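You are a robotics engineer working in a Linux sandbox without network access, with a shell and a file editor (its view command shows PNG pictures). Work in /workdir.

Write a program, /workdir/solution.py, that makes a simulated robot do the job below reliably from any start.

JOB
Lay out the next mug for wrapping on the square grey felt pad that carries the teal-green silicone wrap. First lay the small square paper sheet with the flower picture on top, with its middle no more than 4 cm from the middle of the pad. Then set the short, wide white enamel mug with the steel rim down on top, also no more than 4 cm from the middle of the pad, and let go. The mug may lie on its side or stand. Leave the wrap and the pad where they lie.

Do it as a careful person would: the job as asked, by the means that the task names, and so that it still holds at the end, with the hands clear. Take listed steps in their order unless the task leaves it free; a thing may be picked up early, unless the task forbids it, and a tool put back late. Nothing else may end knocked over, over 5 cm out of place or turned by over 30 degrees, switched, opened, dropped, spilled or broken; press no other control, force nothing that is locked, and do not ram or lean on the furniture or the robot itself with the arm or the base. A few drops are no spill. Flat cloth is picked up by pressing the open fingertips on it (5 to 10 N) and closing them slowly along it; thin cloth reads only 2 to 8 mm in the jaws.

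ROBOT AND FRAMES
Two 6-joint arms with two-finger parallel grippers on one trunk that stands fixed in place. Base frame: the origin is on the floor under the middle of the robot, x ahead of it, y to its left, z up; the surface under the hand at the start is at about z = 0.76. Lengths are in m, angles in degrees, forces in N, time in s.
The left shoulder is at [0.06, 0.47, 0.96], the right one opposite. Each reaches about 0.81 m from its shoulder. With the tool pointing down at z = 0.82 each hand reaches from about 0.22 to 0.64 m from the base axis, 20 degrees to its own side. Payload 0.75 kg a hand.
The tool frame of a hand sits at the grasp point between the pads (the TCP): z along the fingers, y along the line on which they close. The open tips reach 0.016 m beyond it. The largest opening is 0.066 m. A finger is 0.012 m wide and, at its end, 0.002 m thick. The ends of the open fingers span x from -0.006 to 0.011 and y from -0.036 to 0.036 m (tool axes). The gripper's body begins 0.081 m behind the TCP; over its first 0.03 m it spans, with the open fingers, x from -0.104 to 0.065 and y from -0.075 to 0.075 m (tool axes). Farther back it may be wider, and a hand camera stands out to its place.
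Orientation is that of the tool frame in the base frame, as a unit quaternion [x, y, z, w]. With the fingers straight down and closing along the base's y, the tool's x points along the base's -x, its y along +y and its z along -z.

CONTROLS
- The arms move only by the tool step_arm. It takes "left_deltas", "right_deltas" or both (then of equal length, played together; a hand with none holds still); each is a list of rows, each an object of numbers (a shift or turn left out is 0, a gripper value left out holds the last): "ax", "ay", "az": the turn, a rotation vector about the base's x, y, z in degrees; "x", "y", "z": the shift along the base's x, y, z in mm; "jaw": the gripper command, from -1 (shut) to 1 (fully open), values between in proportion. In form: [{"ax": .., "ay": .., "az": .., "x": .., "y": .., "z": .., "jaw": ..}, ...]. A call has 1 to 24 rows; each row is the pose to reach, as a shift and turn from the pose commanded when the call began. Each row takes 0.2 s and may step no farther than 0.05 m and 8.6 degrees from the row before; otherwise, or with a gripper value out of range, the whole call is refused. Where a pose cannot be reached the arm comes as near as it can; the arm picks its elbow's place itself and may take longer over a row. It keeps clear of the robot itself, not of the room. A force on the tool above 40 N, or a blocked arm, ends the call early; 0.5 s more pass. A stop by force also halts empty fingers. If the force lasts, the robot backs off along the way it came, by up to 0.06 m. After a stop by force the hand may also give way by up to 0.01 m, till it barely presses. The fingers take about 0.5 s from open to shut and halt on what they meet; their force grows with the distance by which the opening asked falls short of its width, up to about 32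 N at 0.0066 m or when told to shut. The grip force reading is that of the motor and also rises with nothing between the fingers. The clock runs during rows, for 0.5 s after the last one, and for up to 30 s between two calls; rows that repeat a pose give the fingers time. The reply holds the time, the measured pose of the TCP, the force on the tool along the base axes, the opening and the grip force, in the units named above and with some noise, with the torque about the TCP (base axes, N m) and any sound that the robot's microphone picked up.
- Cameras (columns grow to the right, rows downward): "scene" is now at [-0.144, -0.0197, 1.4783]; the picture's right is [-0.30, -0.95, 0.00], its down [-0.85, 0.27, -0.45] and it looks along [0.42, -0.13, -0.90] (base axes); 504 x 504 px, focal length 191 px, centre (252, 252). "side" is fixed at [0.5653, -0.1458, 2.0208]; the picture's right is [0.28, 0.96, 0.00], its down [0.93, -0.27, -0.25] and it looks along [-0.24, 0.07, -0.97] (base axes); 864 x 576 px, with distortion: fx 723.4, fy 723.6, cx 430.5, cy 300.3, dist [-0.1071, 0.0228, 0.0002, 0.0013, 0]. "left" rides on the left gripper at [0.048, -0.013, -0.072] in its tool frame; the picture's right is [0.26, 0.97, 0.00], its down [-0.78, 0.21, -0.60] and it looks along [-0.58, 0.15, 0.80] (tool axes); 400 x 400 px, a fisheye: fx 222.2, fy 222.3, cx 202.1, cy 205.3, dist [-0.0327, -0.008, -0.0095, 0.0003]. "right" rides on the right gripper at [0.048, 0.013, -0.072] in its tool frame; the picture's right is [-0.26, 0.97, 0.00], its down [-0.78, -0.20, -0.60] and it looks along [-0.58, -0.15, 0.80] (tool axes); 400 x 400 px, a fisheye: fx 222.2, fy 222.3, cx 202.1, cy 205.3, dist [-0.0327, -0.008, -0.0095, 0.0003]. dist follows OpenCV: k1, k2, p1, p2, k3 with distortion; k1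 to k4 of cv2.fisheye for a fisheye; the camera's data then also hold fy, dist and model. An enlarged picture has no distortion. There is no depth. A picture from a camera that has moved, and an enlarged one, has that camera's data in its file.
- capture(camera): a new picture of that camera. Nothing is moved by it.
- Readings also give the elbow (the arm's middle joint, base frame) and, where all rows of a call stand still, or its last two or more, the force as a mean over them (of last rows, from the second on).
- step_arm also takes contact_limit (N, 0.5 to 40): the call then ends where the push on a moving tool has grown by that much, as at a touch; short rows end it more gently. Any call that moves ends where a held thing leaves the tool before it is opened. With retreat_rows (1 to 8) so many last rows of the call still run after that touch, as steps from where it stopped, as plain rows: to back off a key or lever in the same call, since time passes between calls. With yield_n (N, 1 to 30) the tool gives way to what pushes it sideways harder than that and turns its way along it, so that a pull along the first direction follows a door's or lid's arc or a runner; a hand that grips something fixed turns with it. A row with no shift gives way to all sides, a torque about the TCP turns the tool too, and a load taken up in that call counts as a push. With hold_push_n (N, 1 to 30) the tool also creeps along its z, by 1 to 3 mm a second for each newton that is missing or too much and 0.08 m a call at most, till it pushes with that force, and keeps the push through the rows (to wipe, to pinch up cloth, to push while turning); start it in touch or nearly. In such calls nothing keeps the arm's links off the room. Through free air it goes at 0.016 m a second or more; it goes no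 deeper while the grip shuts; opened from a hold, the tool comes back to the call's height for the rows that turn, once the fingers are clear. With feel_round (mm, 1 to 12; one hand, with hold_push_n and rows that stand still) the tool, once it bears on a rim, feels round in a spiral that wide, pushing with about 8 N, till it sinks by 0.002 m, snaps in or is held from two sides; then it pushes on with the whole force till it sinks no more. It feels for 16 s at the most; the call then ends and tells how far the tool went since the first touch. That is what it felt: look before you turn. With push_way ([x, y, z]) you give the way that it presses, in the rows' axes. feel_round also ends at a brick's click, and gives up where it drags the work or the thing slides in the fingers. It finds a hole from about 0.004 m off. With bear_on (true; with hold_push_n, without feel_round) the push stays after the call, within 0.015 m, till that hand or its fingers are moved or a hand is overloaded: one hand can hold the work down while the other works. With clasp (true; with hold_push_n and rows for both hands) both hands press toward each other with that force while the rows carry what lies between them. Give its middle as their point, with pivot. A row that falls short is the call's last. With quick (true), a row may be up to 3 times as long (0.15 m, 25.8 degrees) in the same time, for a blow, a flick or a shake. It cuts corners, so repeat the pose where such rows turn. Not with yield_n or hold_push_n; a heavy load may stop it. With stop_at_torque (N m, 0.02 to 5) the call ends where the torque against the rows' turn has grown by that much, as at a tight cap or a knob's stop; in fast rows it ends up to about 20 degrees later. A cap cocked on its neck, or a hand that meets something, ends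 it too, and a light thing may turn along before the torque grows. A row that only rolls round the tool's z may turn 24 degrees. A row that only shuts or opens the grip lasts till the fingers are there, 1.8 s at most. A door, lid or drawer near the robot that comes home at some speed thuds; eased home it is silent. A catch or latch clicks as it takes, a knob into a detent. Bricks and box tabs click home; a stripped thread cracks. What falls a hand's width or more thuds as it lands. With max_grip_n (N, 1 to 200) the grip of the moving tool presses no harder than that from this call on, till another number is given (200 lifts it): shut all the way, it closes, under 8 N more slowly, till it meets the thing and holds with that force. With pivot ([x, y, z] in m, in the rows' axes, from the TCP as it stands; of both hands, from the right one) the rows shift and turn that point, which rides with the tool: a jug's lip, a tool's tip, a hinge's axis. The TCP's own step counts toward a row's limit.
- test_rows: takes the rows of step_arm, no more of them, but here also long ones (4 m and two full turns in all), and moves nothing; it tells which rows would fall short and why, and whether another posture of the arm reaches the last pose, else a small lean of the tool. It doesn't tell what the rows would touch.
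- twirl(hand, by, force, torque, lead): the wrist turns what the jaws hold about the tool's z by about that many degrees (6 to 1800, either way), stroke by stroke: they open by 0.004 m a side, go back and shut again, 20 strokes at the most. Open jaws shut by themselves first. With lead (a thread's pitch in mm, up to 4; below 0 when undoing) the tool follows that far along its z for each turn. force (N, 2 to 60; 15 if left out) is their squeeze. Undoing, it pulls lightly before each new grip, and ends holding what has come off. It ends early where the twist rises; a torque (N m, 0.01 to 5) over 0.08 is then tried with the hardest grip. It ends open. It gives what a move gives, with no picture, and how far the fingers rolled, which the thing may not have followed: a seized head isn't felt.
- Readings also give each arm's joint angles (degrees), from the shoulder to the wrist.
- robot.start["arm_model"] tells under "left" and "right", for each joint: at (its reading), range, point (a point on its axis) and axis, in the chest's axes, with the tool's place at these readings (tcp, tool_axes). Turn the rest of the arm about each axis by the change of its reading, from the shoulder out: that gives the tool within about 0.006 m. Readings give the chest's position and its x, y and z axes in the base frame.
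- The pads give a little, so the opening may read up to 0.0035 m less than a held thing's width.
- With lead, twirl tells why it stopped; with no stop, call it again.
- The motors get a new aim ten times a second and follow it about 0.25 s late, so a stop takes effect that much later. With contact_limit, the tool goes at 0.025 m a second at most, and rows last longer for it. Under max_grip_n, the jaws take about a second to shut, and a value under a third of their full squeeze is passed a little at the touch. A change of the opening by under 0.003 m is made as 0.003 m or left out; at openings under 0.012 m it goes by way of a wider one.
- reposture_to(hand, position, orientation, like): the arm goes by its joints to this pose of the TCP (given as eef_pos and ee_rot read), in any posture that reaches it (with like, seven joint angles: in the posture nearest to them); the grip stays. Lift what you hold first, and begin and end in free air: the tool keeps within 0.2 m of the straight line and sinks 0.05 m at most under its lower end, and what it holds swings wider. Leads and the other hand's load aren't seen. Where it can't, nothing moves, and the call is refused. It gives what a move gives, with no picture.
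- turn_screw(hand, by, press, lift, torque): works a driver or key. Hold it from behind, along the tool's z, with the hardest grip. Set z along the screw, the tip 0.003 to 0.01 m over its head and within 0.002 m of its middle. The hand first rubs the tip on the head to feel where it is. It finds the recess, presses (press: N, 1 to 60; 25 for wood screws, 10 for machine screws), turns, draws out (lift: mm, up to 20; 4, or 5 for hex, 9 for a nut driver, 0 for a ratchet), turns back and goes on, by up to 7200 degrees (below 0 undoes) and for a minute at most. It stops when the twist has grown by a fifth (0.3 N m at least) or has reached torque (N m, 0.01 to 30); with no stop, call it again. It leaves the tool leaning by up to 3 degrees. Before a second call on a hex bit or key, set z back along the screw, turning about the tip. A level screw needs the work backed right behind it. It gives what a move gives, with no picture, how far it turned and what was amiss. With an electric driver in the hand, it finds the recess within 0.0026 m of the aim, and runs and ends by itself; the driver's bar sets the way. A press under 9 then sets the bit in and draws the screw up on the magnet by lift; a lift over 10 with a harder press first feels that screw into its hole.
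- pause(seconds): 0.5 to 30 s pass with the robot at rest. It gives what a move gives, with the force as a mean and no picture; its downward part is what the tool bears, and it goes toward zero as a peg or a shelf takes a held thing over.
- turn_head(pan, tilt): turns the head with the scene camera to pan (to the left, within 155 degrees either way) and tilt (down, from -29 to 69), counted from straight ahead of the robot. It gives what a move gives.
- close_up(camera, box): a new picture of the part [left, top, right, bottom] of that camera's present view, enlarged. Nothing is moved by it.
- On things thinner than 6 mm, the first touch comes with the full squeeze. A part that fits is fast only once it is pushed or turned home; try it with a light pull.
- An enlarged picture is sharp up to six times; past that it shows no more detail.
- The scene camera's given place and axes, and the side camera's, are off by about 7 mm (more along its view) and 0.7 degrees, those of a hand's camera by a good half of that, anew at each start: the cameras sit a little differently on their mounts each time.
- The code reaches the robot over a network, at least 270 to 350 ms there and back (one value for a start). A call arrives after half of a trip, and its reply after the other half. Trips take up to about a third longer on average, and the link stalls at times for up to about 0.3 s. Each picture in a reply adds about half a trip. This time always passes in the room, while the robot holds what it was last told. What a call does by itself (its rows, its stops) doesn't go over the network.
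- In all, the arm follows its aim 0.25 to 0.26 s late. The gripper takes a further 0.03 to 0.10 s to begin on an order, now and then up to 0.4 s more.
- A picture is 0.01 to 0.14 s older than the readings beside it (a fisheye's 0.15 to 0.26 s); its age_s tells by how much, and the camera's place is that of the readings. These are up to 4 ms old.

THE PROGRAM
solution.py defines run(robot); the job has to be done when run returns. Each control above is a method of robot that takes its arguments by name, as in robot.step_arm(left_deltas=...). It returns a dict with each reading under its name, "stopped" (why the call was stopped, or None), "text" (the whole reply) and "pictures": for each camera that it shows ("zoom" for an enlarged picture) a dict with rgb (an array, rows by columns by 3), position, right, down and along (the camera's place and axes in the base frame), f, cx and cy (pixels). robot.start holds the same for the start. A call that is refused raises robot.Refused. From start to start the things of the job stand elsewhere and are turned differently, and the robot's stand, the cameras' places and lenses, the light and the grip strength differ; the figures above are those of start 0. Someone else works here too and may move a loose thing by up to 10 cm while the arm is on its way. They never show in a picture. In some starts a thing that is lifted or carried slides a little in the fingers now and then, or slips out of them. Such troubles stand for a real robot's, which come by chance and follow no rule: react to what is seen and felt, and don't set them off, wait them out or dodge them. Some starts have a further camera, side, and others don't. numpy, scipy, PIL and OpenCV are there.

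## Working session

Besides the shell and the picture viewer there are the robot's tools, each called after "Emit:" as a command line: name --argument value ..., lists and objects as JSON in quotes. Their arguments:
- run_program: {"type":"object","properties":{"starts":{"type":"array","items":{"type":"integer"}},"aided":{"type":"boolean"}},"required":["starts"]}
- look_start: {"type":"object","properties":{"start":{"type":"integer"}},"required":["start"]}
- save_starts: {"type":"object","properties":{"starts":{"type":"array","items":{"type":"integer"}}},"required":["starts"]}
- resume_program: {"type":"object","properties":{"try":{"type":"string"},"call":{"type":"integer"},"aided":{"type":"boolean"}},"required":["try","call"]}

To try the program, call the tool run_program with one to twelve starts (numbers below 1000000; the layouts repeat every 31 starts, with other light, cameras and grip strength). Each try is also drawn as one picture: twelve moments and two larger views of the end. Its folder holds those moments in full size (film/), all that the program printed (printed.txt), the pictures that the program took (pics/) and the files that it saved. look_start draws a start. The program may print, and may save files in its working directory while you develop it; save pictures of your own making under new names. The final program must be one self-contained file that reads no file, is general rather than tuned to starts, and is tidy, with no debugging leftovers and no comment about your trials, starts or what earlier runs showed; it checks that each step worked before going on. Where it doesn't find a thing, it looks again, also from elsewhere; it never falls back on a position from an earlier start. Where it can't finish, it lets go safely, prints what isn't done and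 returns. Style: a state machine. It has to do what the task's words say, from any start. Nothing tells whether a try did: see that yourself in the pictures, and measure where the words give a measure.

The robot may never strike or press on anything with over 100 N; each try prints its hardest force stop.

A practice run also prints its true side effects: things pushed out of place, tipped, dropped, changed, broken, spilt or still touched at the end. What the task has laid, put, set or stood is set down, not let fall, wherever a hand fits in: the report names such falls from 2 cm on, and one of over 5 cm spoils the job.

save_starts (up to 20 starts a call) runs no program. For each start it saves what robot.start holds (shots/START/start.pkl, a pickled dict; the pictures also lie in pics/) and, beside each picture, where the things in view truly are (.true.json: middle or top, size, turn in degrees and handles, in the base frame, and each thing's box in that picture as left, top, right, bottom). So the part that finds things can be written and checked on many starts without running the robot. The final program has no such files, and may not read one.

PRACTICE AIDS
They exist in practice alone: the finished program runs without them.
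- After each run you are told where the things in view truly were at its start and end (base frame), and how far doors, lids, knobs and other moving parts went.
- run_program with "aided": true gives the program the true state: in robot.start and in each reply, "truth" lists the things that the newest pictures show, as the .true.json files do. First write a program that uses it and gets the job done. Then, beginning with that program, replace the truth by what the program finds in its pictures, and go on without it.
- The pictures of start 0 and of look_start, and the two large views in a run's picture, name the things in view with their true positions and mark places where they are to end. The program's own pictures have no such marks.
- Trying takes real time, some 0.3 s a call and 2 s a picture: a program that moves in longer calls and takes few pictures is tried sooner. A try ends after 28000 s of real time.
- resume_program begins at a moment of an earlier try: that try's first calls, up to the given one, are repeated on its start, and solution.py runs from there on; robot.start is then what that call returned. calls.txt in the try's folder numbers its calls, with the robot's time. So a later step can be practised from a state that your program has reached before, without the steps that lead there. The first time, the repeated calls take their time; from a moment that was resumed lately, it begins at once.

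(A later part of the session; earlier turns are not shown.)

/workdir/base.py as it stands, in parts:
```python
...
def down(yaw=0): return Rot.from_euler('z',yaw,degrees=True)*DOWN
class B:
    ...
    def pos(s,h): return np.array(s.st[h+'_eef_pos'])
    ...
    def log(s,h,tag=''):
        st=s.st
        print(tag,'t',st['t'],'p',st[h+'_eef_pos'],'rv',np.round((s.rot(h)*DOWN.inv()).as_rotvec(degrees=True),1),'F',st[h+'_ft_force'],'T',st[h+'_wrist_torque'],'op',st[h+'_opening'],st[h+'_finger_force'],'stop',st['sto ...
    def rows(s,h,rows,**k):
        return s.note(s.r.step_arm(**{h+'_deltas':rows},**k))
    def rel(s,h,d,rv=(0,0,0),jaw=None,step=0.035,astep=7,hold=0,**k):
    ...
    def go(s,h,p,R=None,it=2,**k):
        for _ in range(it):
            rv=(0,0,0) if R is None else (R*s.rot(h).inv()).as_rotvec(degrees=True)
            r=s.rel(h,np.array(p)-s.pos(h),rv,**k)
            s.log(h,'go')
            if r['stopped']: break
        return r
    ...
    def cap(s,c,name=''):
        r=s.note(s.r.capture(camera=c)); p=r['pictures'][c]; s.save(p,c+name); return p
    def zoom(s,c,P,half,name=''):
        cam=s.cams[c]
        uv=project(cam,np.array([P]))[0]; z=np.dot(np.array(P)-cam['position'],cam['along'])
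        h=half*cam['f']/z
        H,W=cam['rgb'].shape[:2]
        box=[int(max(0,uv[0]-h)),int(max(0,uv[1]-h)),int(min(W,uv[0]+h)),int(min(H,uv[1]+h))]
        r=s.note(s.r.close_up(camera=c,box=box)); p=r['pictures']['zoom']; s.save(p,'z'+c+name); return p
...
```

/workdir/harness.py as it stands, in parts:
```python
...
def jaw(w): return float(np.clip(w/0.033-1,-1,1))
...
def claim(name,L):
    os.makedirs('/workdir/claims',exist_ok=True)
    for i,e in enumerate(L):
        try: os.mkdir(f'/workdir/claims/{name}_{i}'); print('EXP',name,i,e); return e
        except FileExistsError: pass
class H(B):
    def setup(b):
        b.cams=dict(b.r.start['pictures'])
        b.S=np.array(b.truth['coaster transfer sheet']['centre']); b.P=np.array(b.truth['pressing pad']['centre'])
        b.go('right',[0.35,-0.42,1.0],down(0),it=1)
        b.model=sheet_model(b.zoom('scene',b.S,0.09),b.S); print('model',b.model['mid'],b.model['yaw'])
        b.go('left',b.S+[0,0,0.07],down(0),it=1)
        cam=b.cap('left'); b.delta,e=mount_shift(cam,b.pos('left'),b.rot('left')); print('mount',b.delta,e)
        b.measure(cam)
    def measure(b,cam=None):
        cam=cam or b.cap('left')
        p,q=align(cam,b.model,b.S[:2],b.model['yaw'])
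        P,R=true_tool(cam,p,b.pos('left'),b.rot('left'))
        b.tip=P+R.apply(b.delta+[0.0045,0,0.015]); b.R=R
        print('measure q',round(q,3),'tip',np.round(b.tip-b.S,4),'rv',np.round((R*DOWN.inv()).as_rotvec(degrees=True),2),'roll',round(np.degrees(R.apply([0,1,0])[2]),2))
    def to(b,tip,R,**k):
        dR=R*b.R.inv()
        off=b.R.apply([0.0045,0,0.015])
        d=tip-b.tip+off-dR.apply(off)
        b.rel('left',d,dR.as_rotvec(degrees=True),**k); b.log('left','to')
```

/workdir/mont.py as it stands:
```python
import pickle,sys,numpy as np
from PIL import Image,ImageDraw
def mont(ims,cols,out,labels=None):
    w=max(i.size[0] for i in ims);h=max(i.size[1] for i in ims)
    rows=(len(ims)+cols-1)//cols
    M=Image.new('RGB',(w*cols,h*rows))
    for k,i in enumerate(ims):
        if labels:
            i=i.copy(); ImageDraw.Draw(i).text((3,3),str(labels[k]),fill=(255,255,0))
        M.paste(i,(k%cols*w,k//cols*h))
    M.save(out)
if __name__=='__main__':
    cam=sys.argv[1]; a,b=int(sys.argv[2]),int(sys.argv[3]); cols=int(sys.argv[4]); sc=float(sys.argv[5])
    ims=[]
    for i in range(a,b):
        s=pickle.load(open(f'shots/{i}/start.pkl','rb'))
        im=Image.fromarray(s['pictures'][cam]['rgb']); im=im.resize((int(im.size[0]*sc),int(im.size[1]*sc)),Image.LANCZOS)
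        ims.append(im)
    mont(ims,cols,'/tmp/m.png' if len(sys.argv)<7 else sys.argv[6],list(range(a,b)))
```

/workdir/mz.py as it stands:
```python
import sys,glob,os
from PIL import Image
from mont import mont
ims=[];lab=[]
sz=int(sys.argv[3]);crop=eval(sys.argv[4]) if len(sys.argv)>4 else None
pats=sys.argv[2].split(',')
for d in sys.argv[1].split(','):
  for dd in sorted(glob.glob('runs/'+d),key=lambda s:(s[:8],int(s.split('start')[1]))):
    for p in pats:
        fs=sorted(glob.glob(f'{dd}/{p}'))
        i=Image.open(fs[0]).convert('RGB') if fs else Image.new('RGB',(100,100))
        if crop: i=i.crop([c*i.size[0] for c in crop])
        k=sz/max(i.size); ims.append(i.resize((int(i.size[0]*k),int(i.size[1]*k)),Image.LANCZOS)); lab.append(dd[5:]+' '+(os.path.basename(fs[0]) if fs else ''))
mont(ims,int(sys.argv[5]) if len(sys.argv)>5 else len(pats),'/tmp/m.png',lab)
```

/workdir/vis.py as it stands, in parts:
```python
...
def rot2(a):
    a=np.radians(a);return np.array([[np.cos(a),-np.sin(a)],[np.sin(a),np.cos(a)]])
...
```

View /tmp/m.png

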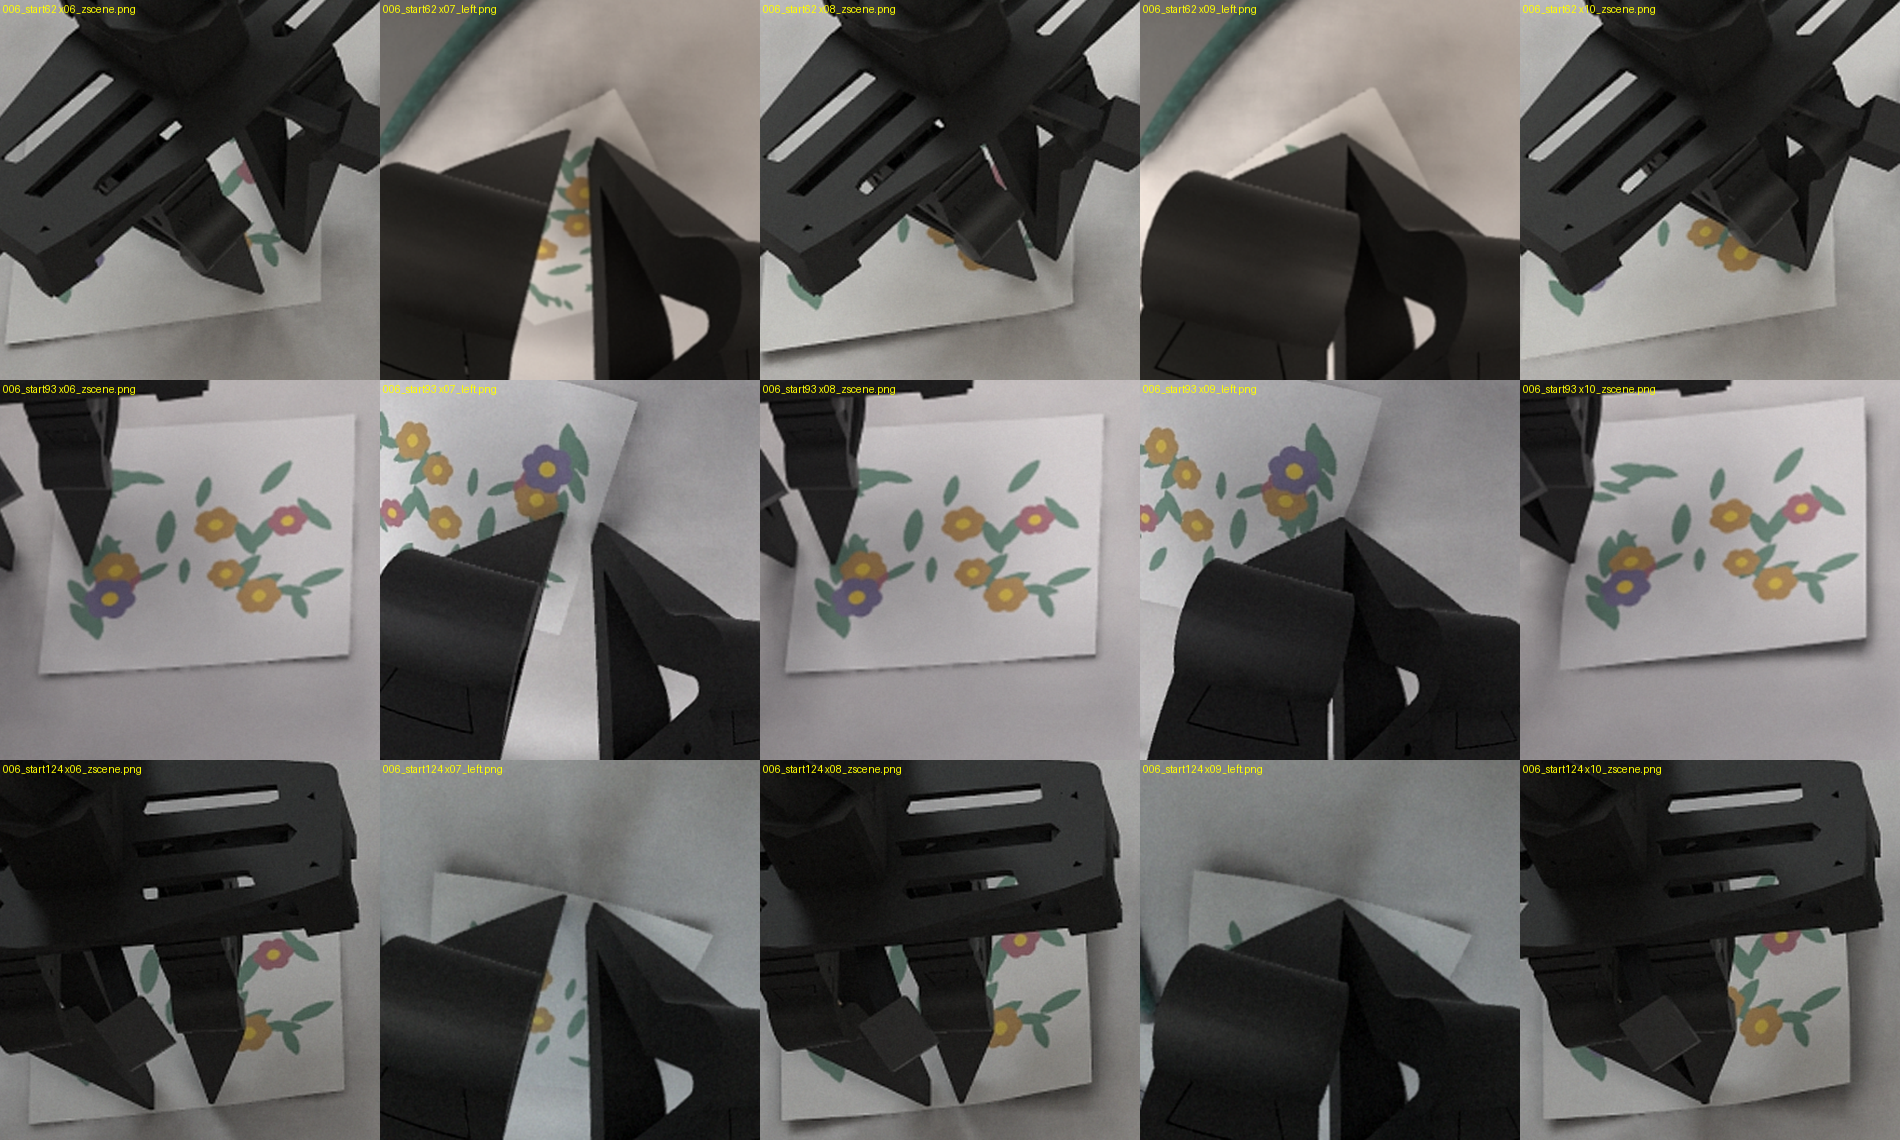

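```bash
cd /workdir; cat >> harness.py <<'E'
    def trial(b,e,k):
        h='left'
        t=b.truth['coaster transfer sheet']; b.S=np.array(t['centre']);b.S[2]=0.761; c=np.array(t['own_corners'])
        d=c[0]-c[3]+c[1]-c[2]; y=np.degrees(np.arctan2(d[1],d[0])); b.model['yaw']=y
        b.go(h,b.S+[0,0,0.06],down(8),it=1,jaw=1); b.measure()
        T=np.append(b.S[:2]+rot2(y)@[e['u'],e['v']],0.7615); R=down(y+e['yaw'])*Rot.from_euler('xy',[e.get('roll',0),e.get('pitch',0)],degrees=True)
        b.to(T+[0,0,0.025],R); b.measure()
        b.to(T+[0,0,0.008],R,jaw=jaw(e['w0'])); b.measure()
        b.to(T+[0,0,0.002],R,step=0.003)
        b.rows(h,[dict(x=0)]*8,hold_push_n=e['f']); b.log(h,'push'); b.measure(); roll=np.degrees(b.R.apply([0,1,0])[2]); at=rot2(-y)@(b.tip-b.S)[:2]
        n=e.get('n',6); ws=np.linspace(e['w0'],e.get('w1',0),2*n+1)[1:]; out=[]
        def S(tag):
            b.cap(h,f'_{k}{tag}'); b.zoom('scene',b.S,0.09,f'_{k}{tag}'); t=b.truth['coaster transfer sheet']
            out.append(f"{tag} op{b.st['left_opening']*1000:.1f} d{np.round((np.array(t['centre'])-b.S)*1000).astype(int).tolist()} top{t['top_z']} {t['lies_open']}")
            return t
        b.rows(h,[dict(jaw=jaw(w)) for w in ws[:n]],hold_push_n=e['f']); S('half')
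        b.rows(h,[dict(jaw=jaw(w)) for w in ws[n:]],hold_push_n=e['f']); S('shut')
        b.rel(h,[0,0,0.07],step=0.008); S('lift')
        b.rel(h,[0,0,0.785-b.pos(h)[2]],step=0.008); b.rows(h,[dict(jaw=jaw(w)) for w in np.linspace(e.get('w1',0),0.05,5)]); b.rel(h,[0,0,0.12]); t=S('end')
        print('RES',k,e,'roll',round(roll,2),'at',np.round(at*1000),' | '.join(out))
        return t
def quiet(fn):
    import sys,io
    def run(robot):
        o=sys.stdout; sys.stdout=open('log.txt','w',buffering=1)
        try: fn(robot)
        finally: sys.stdout=o
    return run
E
cat > solution.py <<'E'
import sys; sys.path.insert(0,'/workdir')
from harness import *
EX=[[dict(u=-0.04,v=0,yaw=0,w0=w,f=f) for w,f in [(0.03,5),(0.03,9),(0.04,7),(0.05,7),(0.06,9)]],
    [dict(u=-(0.0707-d+w/2)/1.414,v=(0.0707-d+w/2)/1.414,yaw=45,w0=w,f=f) for d,w,f in [(0.02,0.024,5),(0.028,0.032,7),(0.036,0.04,7),(0.045,0.05,7)]],
    [dict(u=-(0.0707-d)/1.414,v=-(0.0707-d)/1.414,yaw=45,w0=w,f=f) for d,w,f in [(0.018,0.026,7),(0.022,0.034,7),(0.028,0.044,7),(0.035,0.06,9)]],
    [dict(u=0,v=0.05-d+w/2,yaw=0,w0=w,f=f) for d,w,f in [(0.022,0.026,7),(0.03,0.034,7),(0.04,0.044,7),(0.05,0.056,7)]],
    ]
@quiet
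def run(robot):
    L=claim('b',EX); b=H(robot); b.setup()
    for k,e in enumerate(L):
        t=b.trial({q:round(v,4) for q,v in e.items()},k)
        if t['top_z']>0.775: break
E
```

```text
(no output)
```

Emit:
run_program --starts '[0,31,62,93]' --aided true

```text
start 0: the program ran to its end; ended at 44 s after 27 calls; force stops 0; side effects: none; picture: runs/007_start0/film.png
truly, at the start (base frame, m): coaster transfer sheet middle [0.4, 0.21, 0.761], its own corners [[0.447, 0.262, 0.762], [0.453, 0.163, 0.761], [0.353, 0.157, 0.762], [0.347, 0.257, 0.762]], 100% lying open; pressing pad middle [0.35, -0.013, 0.766], turned 14.0 degrees; enamel mug middle [0.294, -0.311, 0.799], turned -162.0 degrees; teal silicone wrap middle [0.35, -0.013, 0.774], its own corners [[0.266, -0.098, 0.778], [0.466, -0.043, 0.778], [0.435, 0.072, 0.778], [0.234, 0.017, 0.778]], 100% lying open; teal silicone wrap hook bar middle [0.24, -0.043, 0.776], turned 15.0 degrees; teal silicone wrap hasp middle [0.456, 0.016, 0.786], turned to 124.1 degrees (shut 0.0, open -80.0); teal silicone wrap latch bar middle [0.457, 0.016, 0.776], turned 15.0 degrees; tumbler lid middle [0.592, 0.088, 0.768], turned -70.0 degrees; butcher paper sheet middle [0.59, -0.216, 0.76], its own corners [[0.572, -0.067, 0.76], [0.47, -0.306, 0.761], [0.609, -0.365, 0.761], [0.71, -0.126, 0.76]], 100% lying open; button guard middle [0.77, 0.18, 0.956], slid to 0.0 (shut 0.0, open 0.022); basket release button middle [0.771, 0.181, 0.95], slid to -0.0 (shut 0.0, open 0.005)
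truly, at the end (base frame, m): coaster transfer sheet middle [0.405, 0.205, 0.768], its own corners [[0.452, 0.252, 0.785], [0.447, 0.154, 0.778], [0.36, 0.157, 0.777], [0.356, 0.249, 0.775]], 94% lying open; pressing pad middle [0.35, -0.013, 0.766], turned 14.0 degrees; enamel mug middle [0.294, -0.311, 0.799], turned -162.0 degrees; teal silicone wrap hasp middle [0.456, 0.016, 0.786], turned to 124.1 degrees (shut 0.0, open -80.0); teal silicone wrap latch bar middle [0.457, 0.016, 0.776], turned 15.0 degrees; teal silicone wrap middle [0.35, -0.013, 0.774], its own corners [[0.266, -0.098, 0.778], [0.466, -0.043, 0.778], [0.435, 0.072, 0.778], [0.234, 0.017, 0.778]], 100% lying open; tumbler lid middle [0.592, 0.088, 0.768], turned -70.0 degrees; teal silicone wrap hook bar middle [0.24, -0.043, 0.776], turned 15.0 degrees; trivet middle [0.63, -0.47, 0.769], turned -85.0 degrees; coaster blank middle [0.58, -0.62, 0.762], turned -84.0 degrees; butcher paper sheet middle [0.59, -0.216, 0.76], its own corners [[0.572, -0.067, 0.76], [0.47, -0.306, 0.761], [0.609, -0.365, 0.761], [0.71, -0.126, 0.76]], 100% lying open; basket release button middle [0.771, 0.181, 0.95], slid to -0.0 (shut 0.0, open 0.005); button guard middle [0.77, 0.18, 0.956], slid to 0.0 (shut 0.0, open 0.022); steel tumbler middle [0.739, 0.019, 0.802], turned -64.0 degrees; tumbler transfer paper middle [0.745, 0.017, 0.806], its own corners [[0.684, -0.033, 0.838], [0.7, -0.051, 0.806], [0.831, 0.022, 0.812], [0.813, 0.044, 0.839]], 30% lying open; air fryer drawer middle [0.803, 0.256, 0.864], slid to 0.0 (shut 0.0, open 0.235)
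truly, parts that move: teal silicone wrap hasp turns from 0 (shut) to -80 (open) degrees: 124.1 at the start, 124.1 to 124.1 on the way, 124.1 at the end; button guard slides from 0 (shut) to 22 (open) mm: 0 at the start, 0 to 0 on the way, 0 at the end; basket release button slides from 0 (shut) to 5 (open) mm: -0 at the start, -0 to -0 on the way, -0 at the end; air fryer drawer slides from 0 (shut) to 235 (open) mm: 0 at the start, 0 to 0 on the way, 0 at the end

start 31: the program ran to its end; ended at 111 s after 73 calls; force stops 0; side effects: none; picture: runs/007_start31/film.png
truly, at the start (base frame, m): coaster transfer sheet middle [0.4, 0.21, 0.761], its own corners [[0.447, 0.262, 0.762], [0.453, 0.163, 0.761], [0.353, 0.157, 0.762], [0.348, 0.257, 0.762]], 100% lying open; pressing pad middle [0.35, -0.013, 0.766], turned 14.0 degrees; enamel mug middle [0.294, -0.311, 0.799], turned -162.0 degrees; teal silicone wrap middle [0.35, -0.013, 0.774], its own corners [[0.266, -0.098, 0.778], [0.466, -0.043, 0.778], [0.435, 0.072, 0.778], [0.234, 0.017, 0.778]], 100% lying open; teal silicone wrap hasp middle [0.456, 0.016, 0.786], turned to 124.1 degrees (shut 0.0, open -80.0); teal silicone wrap latch bar middle [0.457, 0.016, 0.776], turned 15.0 degrees; teal silicone wrap hook bar middle [0.24, -0.044, 0.776], turned 15.0 degrees; butcher paper sheet middle [0.59, -0.216, 0.76], its own corners [[0.572, -0.067, 0.76], [0.47, -0.307, 0.761], [0.608, -0.365, 0.761], [0.71, -0.126, 0.76]], 100% lying open; tumbler lid middle [0.592, 0.088, 0.768], turned -70.0 degrees; button guard middle [0.77, 0.18, 0.956], slid to 0.0 (shut 0.0, open 0.022); basket release button middle [0.771, 0.181, 0.95], slid to -0.0 (shut 0.0, open 0.005); steel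 tumbler middle [0.739, 0.019, 0.802], turned -64.0 degrees; air fryer timer dial middle [0.797, 0.242, 1.045], turned to 0.0 degrees (shut 0.0, open 300.0); tumbler transfer paper middle [0.745, 0.016, 0.806], its own corners [[0.684, -0.033, 0.838], [0.7, -0.051, 0.806], [0.831, 0.022, 0.812], [0.813, 0.044, 0.839]], 30% lying open; trivet middle [0.63, -0.47, 0.769], turned -85.0 degrees; air fryer drawer middle [0.803, 0.256, 0.864], slid to 0.0 (shut 0.0, open 0.235)
truly, at the end (base frame, m): coaster transfer sheet middle [0.38, 0.23, 0.772], its own corners [[0.404, 0.269, 0.809], [0.435, 0.19, 0.763], [0.355, 0.186, 0.8], [0.348, 0.256, 0.768]], 71% lying open; pressing pad middle [0.35, -0.013, 0.766], turned 14.0 degrees; enamel mug middle [0.294, -0.311, 0.799], turned -162.0 degrees; teal silicone wrap hasp middle [0.456, 0.016, 0.786], turned to 124.1 degrees (shut 0.0, open -80.0); teal silicone wrap latch bar middle [0.457, 0.016, 0.776], turned 15.0 degrees; teal silicone wrap middle [0.35, -0.013, 0.774], its own corners [[0.266, -0.098, 0.778], [0.466, -0.043, 0.778], [0.435, 0.072, 0.778], [0.234, 0.017, 0.778]], 100% lying open; tumbler lid middle [0.592, 0.088, 0.768], turned -70.0 degrees; teal silicone wrap hook bar middle [0.24, -0.044, 0.776], turned 15.0 degrees; trivet middle [0.63, -0.47, 0.769], turned -85.0 degrees; coaster blank middle [0.58, -0.62, 0.762], turned -84.0 degrees; butcher paper sheet middle [0.59, -0.216, 0.76], its own corners [[0.572, -0.067, 0.76], [0.47, -0.307, 0.761], [0.608, -0.365, 0.761], [0.71, -0.126, 0.76]], 100% lying open; basket release button middle [0.771, 0.181, 0.95], slid to -0.0 (shut 0.0, open 0.005); button guard middle [0.77, 0.18, 0.956], slid to 0.0 (shut 0.0, open 0.022); transfer sheet box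 middle [0.704, 0.491, 0.783], turned 43.0 degrees
truly, parts that move: teal silicone wrap hasp turns from 0 (shut) to -80 (open) degrees: 124.1 at the start, 124.1 to 124.1 on the way, 124.1 at the end; button guard slides from 0 (shut) to 22 (open) mm: 0 at the start, 0 to 0 on the way, 0 at the end; basket release button slides from 0 (shut) to 5 (open) mm: -0 at the start, -0 to -0 on the way, -0 at the end; air fryer timer dial turns from 0 (shut) to 300 (open) degrees: 0 at the start, 0 to 0 on the way, 0 at the end; air fryer drawer slides from 0 (shut) to 235 (open) mm: 0 at the start, 0 to 0 on the way, 0 at the end

start 62: the program ran to its end; ended at 71 s after 50 calls; force stops 0; side effects: none; picture: runs/007_start62/film.png
truly, at the start (base frame, m): coaster transfer sheet middle [0.4, 0.21, 0.761], its own corners [[0.447, 0.262, 0.762], [0.453, 0.163, 0.761], [0.353, 0.157, 0.762], [0.347, 0.257, 0.762]], 100% lying open; pressing pad middle [0.35, -0.013, 0.766], turned 14.0 degrees; enamel mug middle [0.294, -0.311, 0.799], turned -162.0 degrees; teal silicone wrap middle [0.35, -0.013, 0.774], its own corners [[0.266, -0.098, 0.778], [0.466, -0.043, 0.778], [0.435, 0.072, 0.778], [0.234, 0.017, 0.778]], 100% lying open; teal silicone wrap hasp middle [0.456, 0.016, 0.786], turned to 124.1 degrees (shut 0.0, open -80.0); teal silicone wrap latch bar middle [0.457, 0.016, 0.776], turned 15.0 degrees; teal silicone wrap hook bar middle [0.24, -0.043, 0.776], turned 15.0 degrees; butcher paper sheet middle [0.59, -0.216, 0.76], its own corners [[0.572, -0.067, 0.76], [0.47, -0.306, 0.761], [0.609, -0.365, 0.761], [0.71, -0.126, 0.76]], 100% lying open; tumbler lid middle [0.592, 0.088, 0.768], turned -70.0 degrees; basket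 release button middle [0.771, 0.181, 0.95], slid to -0.0 (shut 0.0, open 0.005); air fryer timer dial middle [0.797, 0.242, 1.045], turned to 0.0 degrees (shut 0.0, open 300.0); steel tumbler middle [0.739, 0.019, 0.802], turned -64.0 degrees; tumbler transfer paper middle [0.745, 0.017, 0.806], its own corners [[0.684, -0.033, 0.838], [0.7, -0.051, 0.806], [0.831, 0.022, 0.812], [0.813, 0.044, 0.839]], 30% lying open; trivet middle [0.63, -0.47, 0.769], turned -85.0 degrees; air fryer drawer middle [0.803, 0.256, 0.864], slid to 0.0 (shut 0.0, open 0.235)
truly, at the end (base frame, m): coaster transfer sheet middle [0.4, 0.198, 0.766], its own corners [[0.444, 0.25, 0.776], [0.448, 0.151, 0.777], [0.354, 0.154, 0.777], [0.351, 0.236, 0.782]], 96% lying open; pressing pad middle [0.35, -0.013, 0.766], turned 14.0 degrees; enamel mug middle [0.294, -0.311, 0.799], turned -162.0 degrees; teal silicone wrap hasp middle [0.456, 0.016, 0.786], turned to 124.1 degrees (shut 0.0, open -80.0); teal silicone wrap latch bar middle [0.457, 0.016, 0.776], turned 15.0 degrees; teal silicone wrap middle [0.35, -0.013, 0.774], its own corners [[0.266, -0.098, 0.778], [0.466, -0.043, 0.778], [0.435, 0.072, 0.778], [0.234, 0.017, 0.778]], 100% lying open; tumbler lid middle [0.592, 0.088, 0.768], turned -70.0 degrees; teal silicone wrap hook bar middle [0.24, -0.043, 0.776], turned 15.0 degrees; trivet middle [0.63, -0.47, 0.769], turned -85.0 degrees; coaster blank middle [0.58, -0.62, 0.762], turned -84.0 degrees; butcher paper sheet middle [0.59, -0.216, 0.76], its own corners [[0.572, -0.067, 0.76], [0.47, -0.306, 0.761], [0.609, -0.365, 0.761], [0.71, -0.126, 0.76]], 100% lying open; basket release button middle [0.771, 0.181, 0.95], slid to -0.0 (shut 0.0, open 0.005); button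 guard middle [0.77, 0.18, 0.956], slid to 0.0 (shut 0.0, open 0.022); steel tumbler middle [0.739, 0.019, 0.802], turned -64.0 degrees; tumbler transfer paper middle [0.745, 0.017, 0.806], its own corners [[0.684, -0.033, 0.838], [0.7, -0.051, 0.806], [0.831, 0.022, 0.812], [0.813, 0.044, 0.839]], 30% lying open
truly, parts that move: teal silicone wrap hasp turns from 0 (shut) to -80 (open) degrees: 124.1 at the start, 124.1 to 124.1 on the way, 124.1 at the end; basket release button slides from 0 (shut) to 5 (open) mm: -0 at the start, -0 to -0 on the way, -0 at the end; air fryer timer dial turns from 0 (shut) to 300 (open) degrees: 0 at the start, 0 to 0 on the way, 0 at the end; air fryer drawer slides from 0 (shut) to 235 (open) mm: 0 at the start, 0 to 0 on the way, 0 at the end; button guard slides from 0 (shut) to 22 (open) mm: 0 at the start, 0 to 0 on the way, 0 at the end

start 93: the program ran to its end; ended at 41 s after 27 calls; force stops 0; side effects: none; picture: runs/007_start93/film.png
truly, at the start (base frame, m): coaster transfer sheet middle [0.4, 0.21, 0.761], its own corners [[0.447, 0.262, 0.762], [0.453, 0.163, 0.761], [0.353, 0.157, 0.762], [0.348, 0.257, 0.762]], 100% lying open; pressing pad middle [0.35, -0.013, 0.766], turned 14.0 degrees; enamel mug middle [0.294, -0.311, 0.799], turned -162.0 degrees; teal silicone wrap hasp middle [0.456, 0.016, 0.786], turned to 124.1 degrees (shut 0.0, open -80.0); teal silicone wrap latch bar middle [0.457, 0.016, 0.776], turned 15.0 degrees; teal silicone wrap middle [0.35, -0.013, 0.774], its own corners [[0.266, -0.098, 0.778], [0.466, -0.043, 0.778], [0.435, 0.072, 0.778], [0.234, 0.017, 0.778]], 100% lying open; butcher paper sheet middle [0.59, -0.216, 0.76], its own corners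 [[0.572, -0.067, 0.76], [0.47, -0.307, 0.761], [0.608, -0.365, 0.761], [0.71, -0.126, 0.76]], 100% lying open; tumbler lid middle [0.592, 0.088, 0.768], turned -70.0 degrees; teal silicone wrap hook bar middle [0.24, -0.044, 0.776], turned 15.0 degrees; basket release button middle [0.771, 0.181, 0.95], slid to -0.0 (shut 0.0, open 0.005); steel tumbler middle [0.739, 0.019, 0.802], turned -64.0 degrees; trivet middle [0.63, -0.47, 0.769], turned -85.0 degrees; tumbler transfer paper middle [0.745, 0.016, 0.806], its own corners [[0.684, -0.033, 0.838], [0.7, -0.051, 0.806], [0.831, 0.022, 0.812], [0.813, 0.044, 0.839]], 30% lying open; air fryer timer dial middle [0.797, 0.242, 1.045], turned to 0.0 degrees (shut 0.0, open 300.0); air fryer drawer middle [0.803, 0.256, 0.864], slid to 0.0 (shut 0.0, open 0.235)
truly, at the end (base frame, m): coaster transfer sheet middle [0.393, 0.212, 0.765], its own corners [[0.445, 0.237, 0.788], [0.417, 0.146, 0.768], [0.328, 0.19, 0.767], [0.379, 0.272, 0.784]], 93% lying open; pressing pad middle [0.35, -0.013, 0.766], turned 14.0 degrees; enamel mug middle [0.294, -0.311, 0.799], turned -162.0 degrees; teal silicone wrap hasp middle [0.456, 0.016, 0.786], turned to 124.1 degrees (shut 0.0, open -80.0); teal silicone wrap latch bar middle [0.457, 0.016, 0.776], turned 15.0 degrees; tumbler lid middle [0.592, 0.088, 0.768], turned -70.0 degrees; teal silicone wrap middle [0.35, -0.013, 0.774], its own corners [[0.266, -0.098, 0.778], [0.466, -0.043, 0.778], [0.435, 0.072, 0.778], [0.234, 0.017, 0.778]], 100% lying open; teal silicone wrap hook bar middle [0.24, -0.044, 0.776], turned 15.0 degrees; trivet middle [0.63, -0.47, 0.769], turned -85.0 degrees; coaster blank middle [0.58, -0.62, 0.762], turned -84.0 degrees; butcher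 paper sheet middle [0.59, -0.216, 0.76], its own corners [[0.572, -0.067, 0.76], [0.47, -0.307, 0.761], [0.608, -0.365, 0.761], [0.71, -0.126, 0.76]], 100% lying open; transfer sheet box middle [0.704, 0.491, 0.783], turned 43.0 degrees; air fryer drawer middle [0.803, 0.256, 0.864], slid to 0.0 (shut 0.0, open 0.235); air fryer timer dial middle [0.797, 0.242, 1.045], turned to 0.0 degrees (shut 0.0, open 300.0); steel tumbler middle [0.739, 0.019, 0.802], turned -64.0 degrees; tape dispenser middle [0.634, 0.588, 0.801], turned 43.0 degrees
truly, parts that move: teal silicone wrap hasp turns from 0 (shut) to -80 (open) degrees: 124.1 at the start, 124.1 to 124.1 on the way, 124.1 at the end; basket release button slides from 0 (shut) to 5 (open) mm: -0 at the start, -0 to -0 on the way, -0 at the end; air fryer timer dial turns from 0 (shut) to 300 (open) degrees: 0 at the start, 0 to 0 on the way, 0 at the end; air fryer drawer slides from 0 (shut) to 235 (open) mm: 0 at the start, 0 to 0 on the way, 0 at the end
```

```bash
cd /workdir; grep RES runs/007_*/log.txt | sed 's/runs.007_//; s/.log.txt//' | tr -d "'"
```

```text
start0:RES 0 {u: -0.0373, v: -0.0373, yaw: 45, w0: 0.026, f: 7} roll -0.57 at [-37. -38.] half op12.8 d[1, -6, 7] top0.793 0.95 | shut op1.6 d[1, -9, 9] top0.797 0.86 | lift op1.6 d[-6, -2, 54] top0.846 0.83 | end op49.6 d[5, -5, 7] top0.785 0.94
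start31:RES 0 {u: -0.0443, v: 0.0443, yaw: 45, w0: 0.024, f: 5} roll -1.45 at [-43.  43.] half op13.3 d[-2, 2, 0] top0.766 1.0 | shut op1.4 d[-2, 3, 0] top0.768 1.0 | lift op1.4 d[-17, 15, 22] top0.819 0.9 | end op50.2 d[-4, 3, 0] top0.772 1.0
start31:RES 1 {u: -0.0415, v: 0.0415, yaw: 45, w0: 0.032, f: 7} roll -0.1 at [-41.  42.] half op16.2 d[-3, 3, 1] top0.769 1.0 | shut op1.7 d[-5, 6, 9] top0.79 0.97 | lift op1.7 d[-14, 13, 48] top0.835 0.96 | end op49.6 d[-10, 5, 2] top0.771 1.0
start31:RES 2 {u: -0.0387, v: 0.0387, yaw: 45, w0: 0.04, f: 7} roll -0.55 at [-37.  37.] half op20.0 d[-6, 4, 2] top0.774 1.0 | shut op3.2 d[-8, 8, 9] top0.813 0.71 | lift op1.7 d[-19, 11, 53] top0.861 0.57 | end op50.5 d[-6, 12, 11] top0.809 0.71
start62:RES 0 {u: -0.04, v: 0, yaw: 0, w0: 0.03, f: 5} roll -1.41 at [-39.  -3.] half op12.7 d[2, -10, 0] top0.762 1.0 | shut op1.9 d[2, -18, 0] top0.762 1.0 | lift op0.0 d[-3, -14, 0] top0.762 1.0 | end op49.7 d[-3, -14, 0] top0.762 1.0
start62:RES 1 {u: -0.04, v: 0, yaw: 0, w0: 0.03, f: 9} roll 0.26 at [-43.   2.] half op14.0 d[1, -2, 6] top0.784 0.94 | shut op1.4 d[-1, -2, 8] top0.793 0.86 | lift op1.4 d[-9, 6, 51] top0.838 0.87 | end op50.5 d[3, 2, 5] top0.782 0.96
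start93:RES 0 {u: 0, v: 0.041, yaw: 0, w0: 0.026, f: 7} roll -0.78 at [ 3. 41.] half op12.5 d[-1, 4, 5] top0.788 0.94 | shut op1.5 d[-6, 8, 12] top0.802 0.73 | lift op1.5 d[-17, 14, 53] top0.841 0.74 | end op50.5 d[-7, 2, 4] top0.788 0.93
```

```bash
cd /workdir; python3 mz.py '007_start31' '*left_0half.png,*left_0shut.png,*zscene_0shut.png,*zscene_0lift.png,*zscene_0end.png,*left_1half.png,*left_1shut.png,*zscene_1shut.png,*zscene_1lift.png,*zscene_1end.png,*left_2half.png,*left_2shut.png,*zscene_2shut.png,*zscene_2lift.png,*zscene_2end.png' 360 '(0.05,0.05,0.95,0.95)' 5
```

```text
(no output)
```

View /tmp/m.png

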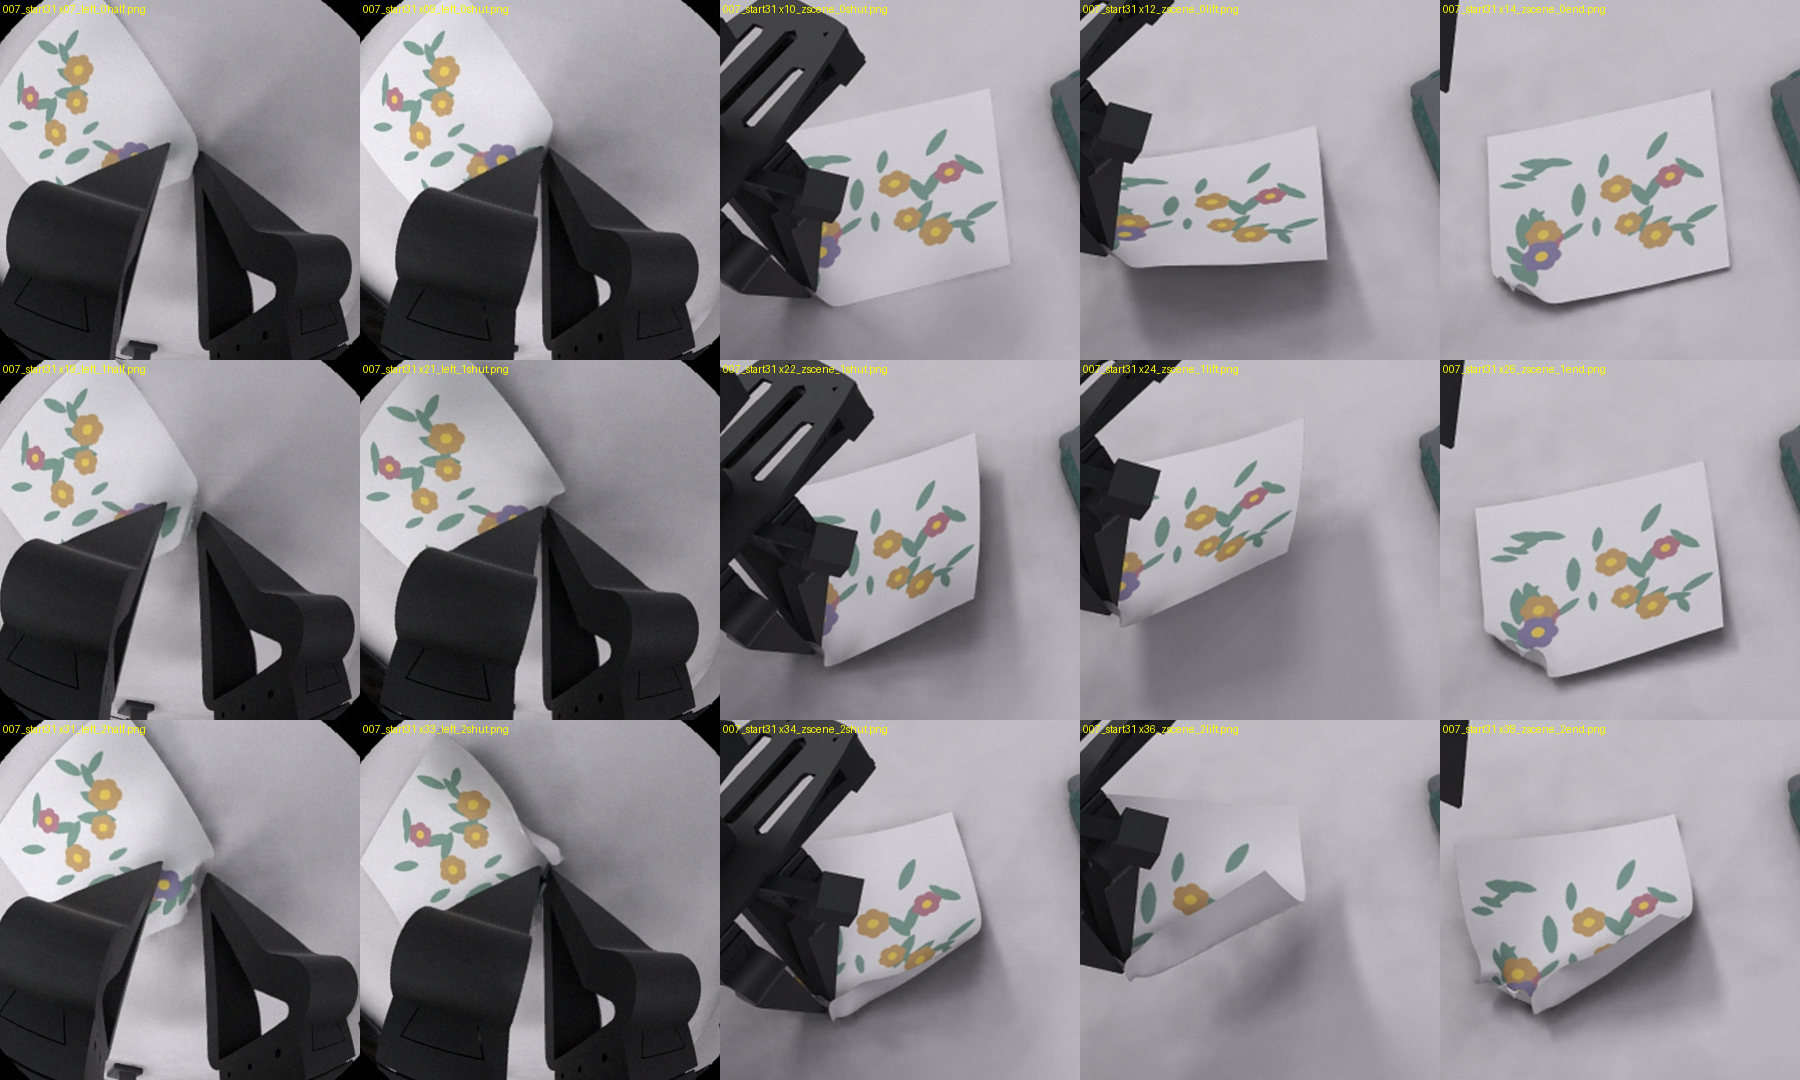

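```bash
cd /workdir; cat >> harness.py <<'E'
class H2(H):
    def corner(b,e,k):
        h='left'
        t=b.truth['coaster transfer sheet']; b.S=np.array(t['centre']);b.S[2]=0.761; c=np.array(t['own_corners'])
        d=c[0]-c[3]+c[1]-c[2]; y=np.degrees(np.arctan2(d[1],d[0])); b.model['yaw']=y
        b.go(h,b.S+[0,0,0.06],down(8),it=1,jaw=1); b.measure()
        a=y+e['c']; out=np.append(rot2(a)@[1,0],0); side=np.cross([0,0,1],out)
        sgn=1 if out[1]>0 else -1
        w0=e['d']+e.get('gap',0.01)
        T=b.S+out*(0.0707-e['d']+w0/2)+side*e.get('lat',0); T[2]=0.7615
        R=Rot.from_rotvec(side*e['roll'],degrees=True)*down(a-90*sgn)
        b.to(T+[0,0,0.025],R); b.measure()
        b.to(T+[0,0,0.008],R,jaw=jaw(w0)); b.measure()
        b.to(T+[0,0,0.002],R,step=0.003)
        b.rows(h,[dict(x=0)]*8,hold_push_n=e['f']); b.log(h,'push'); b.measure(); roll=-sgn*np.degrees(b.R.apply([0,1,0])[2])
        dd=0.0707-(b.tip-b.S)@out+w0/2; lat=(b.tip-b.S)@side; z0=b.pos(h)
        o=[]
        def S(tag,dz=0):
            b.cap(h,f'_{k}{tag}'); b.zoom('scene',b.S+[0,0,dz],0.11,f'_{k}{tag}'); t=b.truth['coaster transfer sheet']
            o.append(f"{tag} op{b.st['left_opening']*1000:.1f} d{np.round((np.array(t['centre'])-b.S)*1000).astype(int).tolist()} z{[round(q[2]*1000)-761 for q in t['own_corners']]} {t['lies_open']}")
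            return t
        b.rows(h,[dict(jaw=jaw(w)) for w in np.linspace(w0,0,8)[1:]],hold_push_n=e['f'])
        b.rel(h,[0,0,0.17],step=0.012); S('lift',0.09)
        b.rel(h,z0+[0,0,0.11]-out*0.04-b.pos(h),step=0.015)
        b.rel(h,z0+[0,0,0.004]-b.pos(h),step=0.01); b.rows(h,[dict(jaw=jaw(w)) for w in np.linspace(0,0.03,5)]); b.rel(h,[0,0,0.12],step=0.02); t=S('end')
        print('RES',k,list(e.values()),f'roll {roll:.1f} d {dd*1000:.0f} lat {lat*1000:.0f}',' | '.join(o))
        return t
E
cat > solution.py <<'E'
import sys; sys.path.insert(0,'/workdir')
from harness import *
C=[135,225,45,315]
EX=[[dict(c=c,d=d,roll=r,f=5) for c,(d,r) in zip(C,L)] for L in [
 [(0.018,1.5),(0.014,1.5),(0.011,1.5),(0.018,0)],
 [(0.015,1.5),(0.018,3),(0.018,1.5),(0.022,1.5)],
 [(0.012,2.0),(0.018,-1),(0.015,3),(0.015,0.5)],
 ]]
@quiet
def run(robot):
    L=claim('c',EX); b=H2(robot); b.setup()
    for k,e in enumerate(L):
        t=b.corner(e,k)
        if t['top_z']>0.785: break
E
```

```text
(no output)
```

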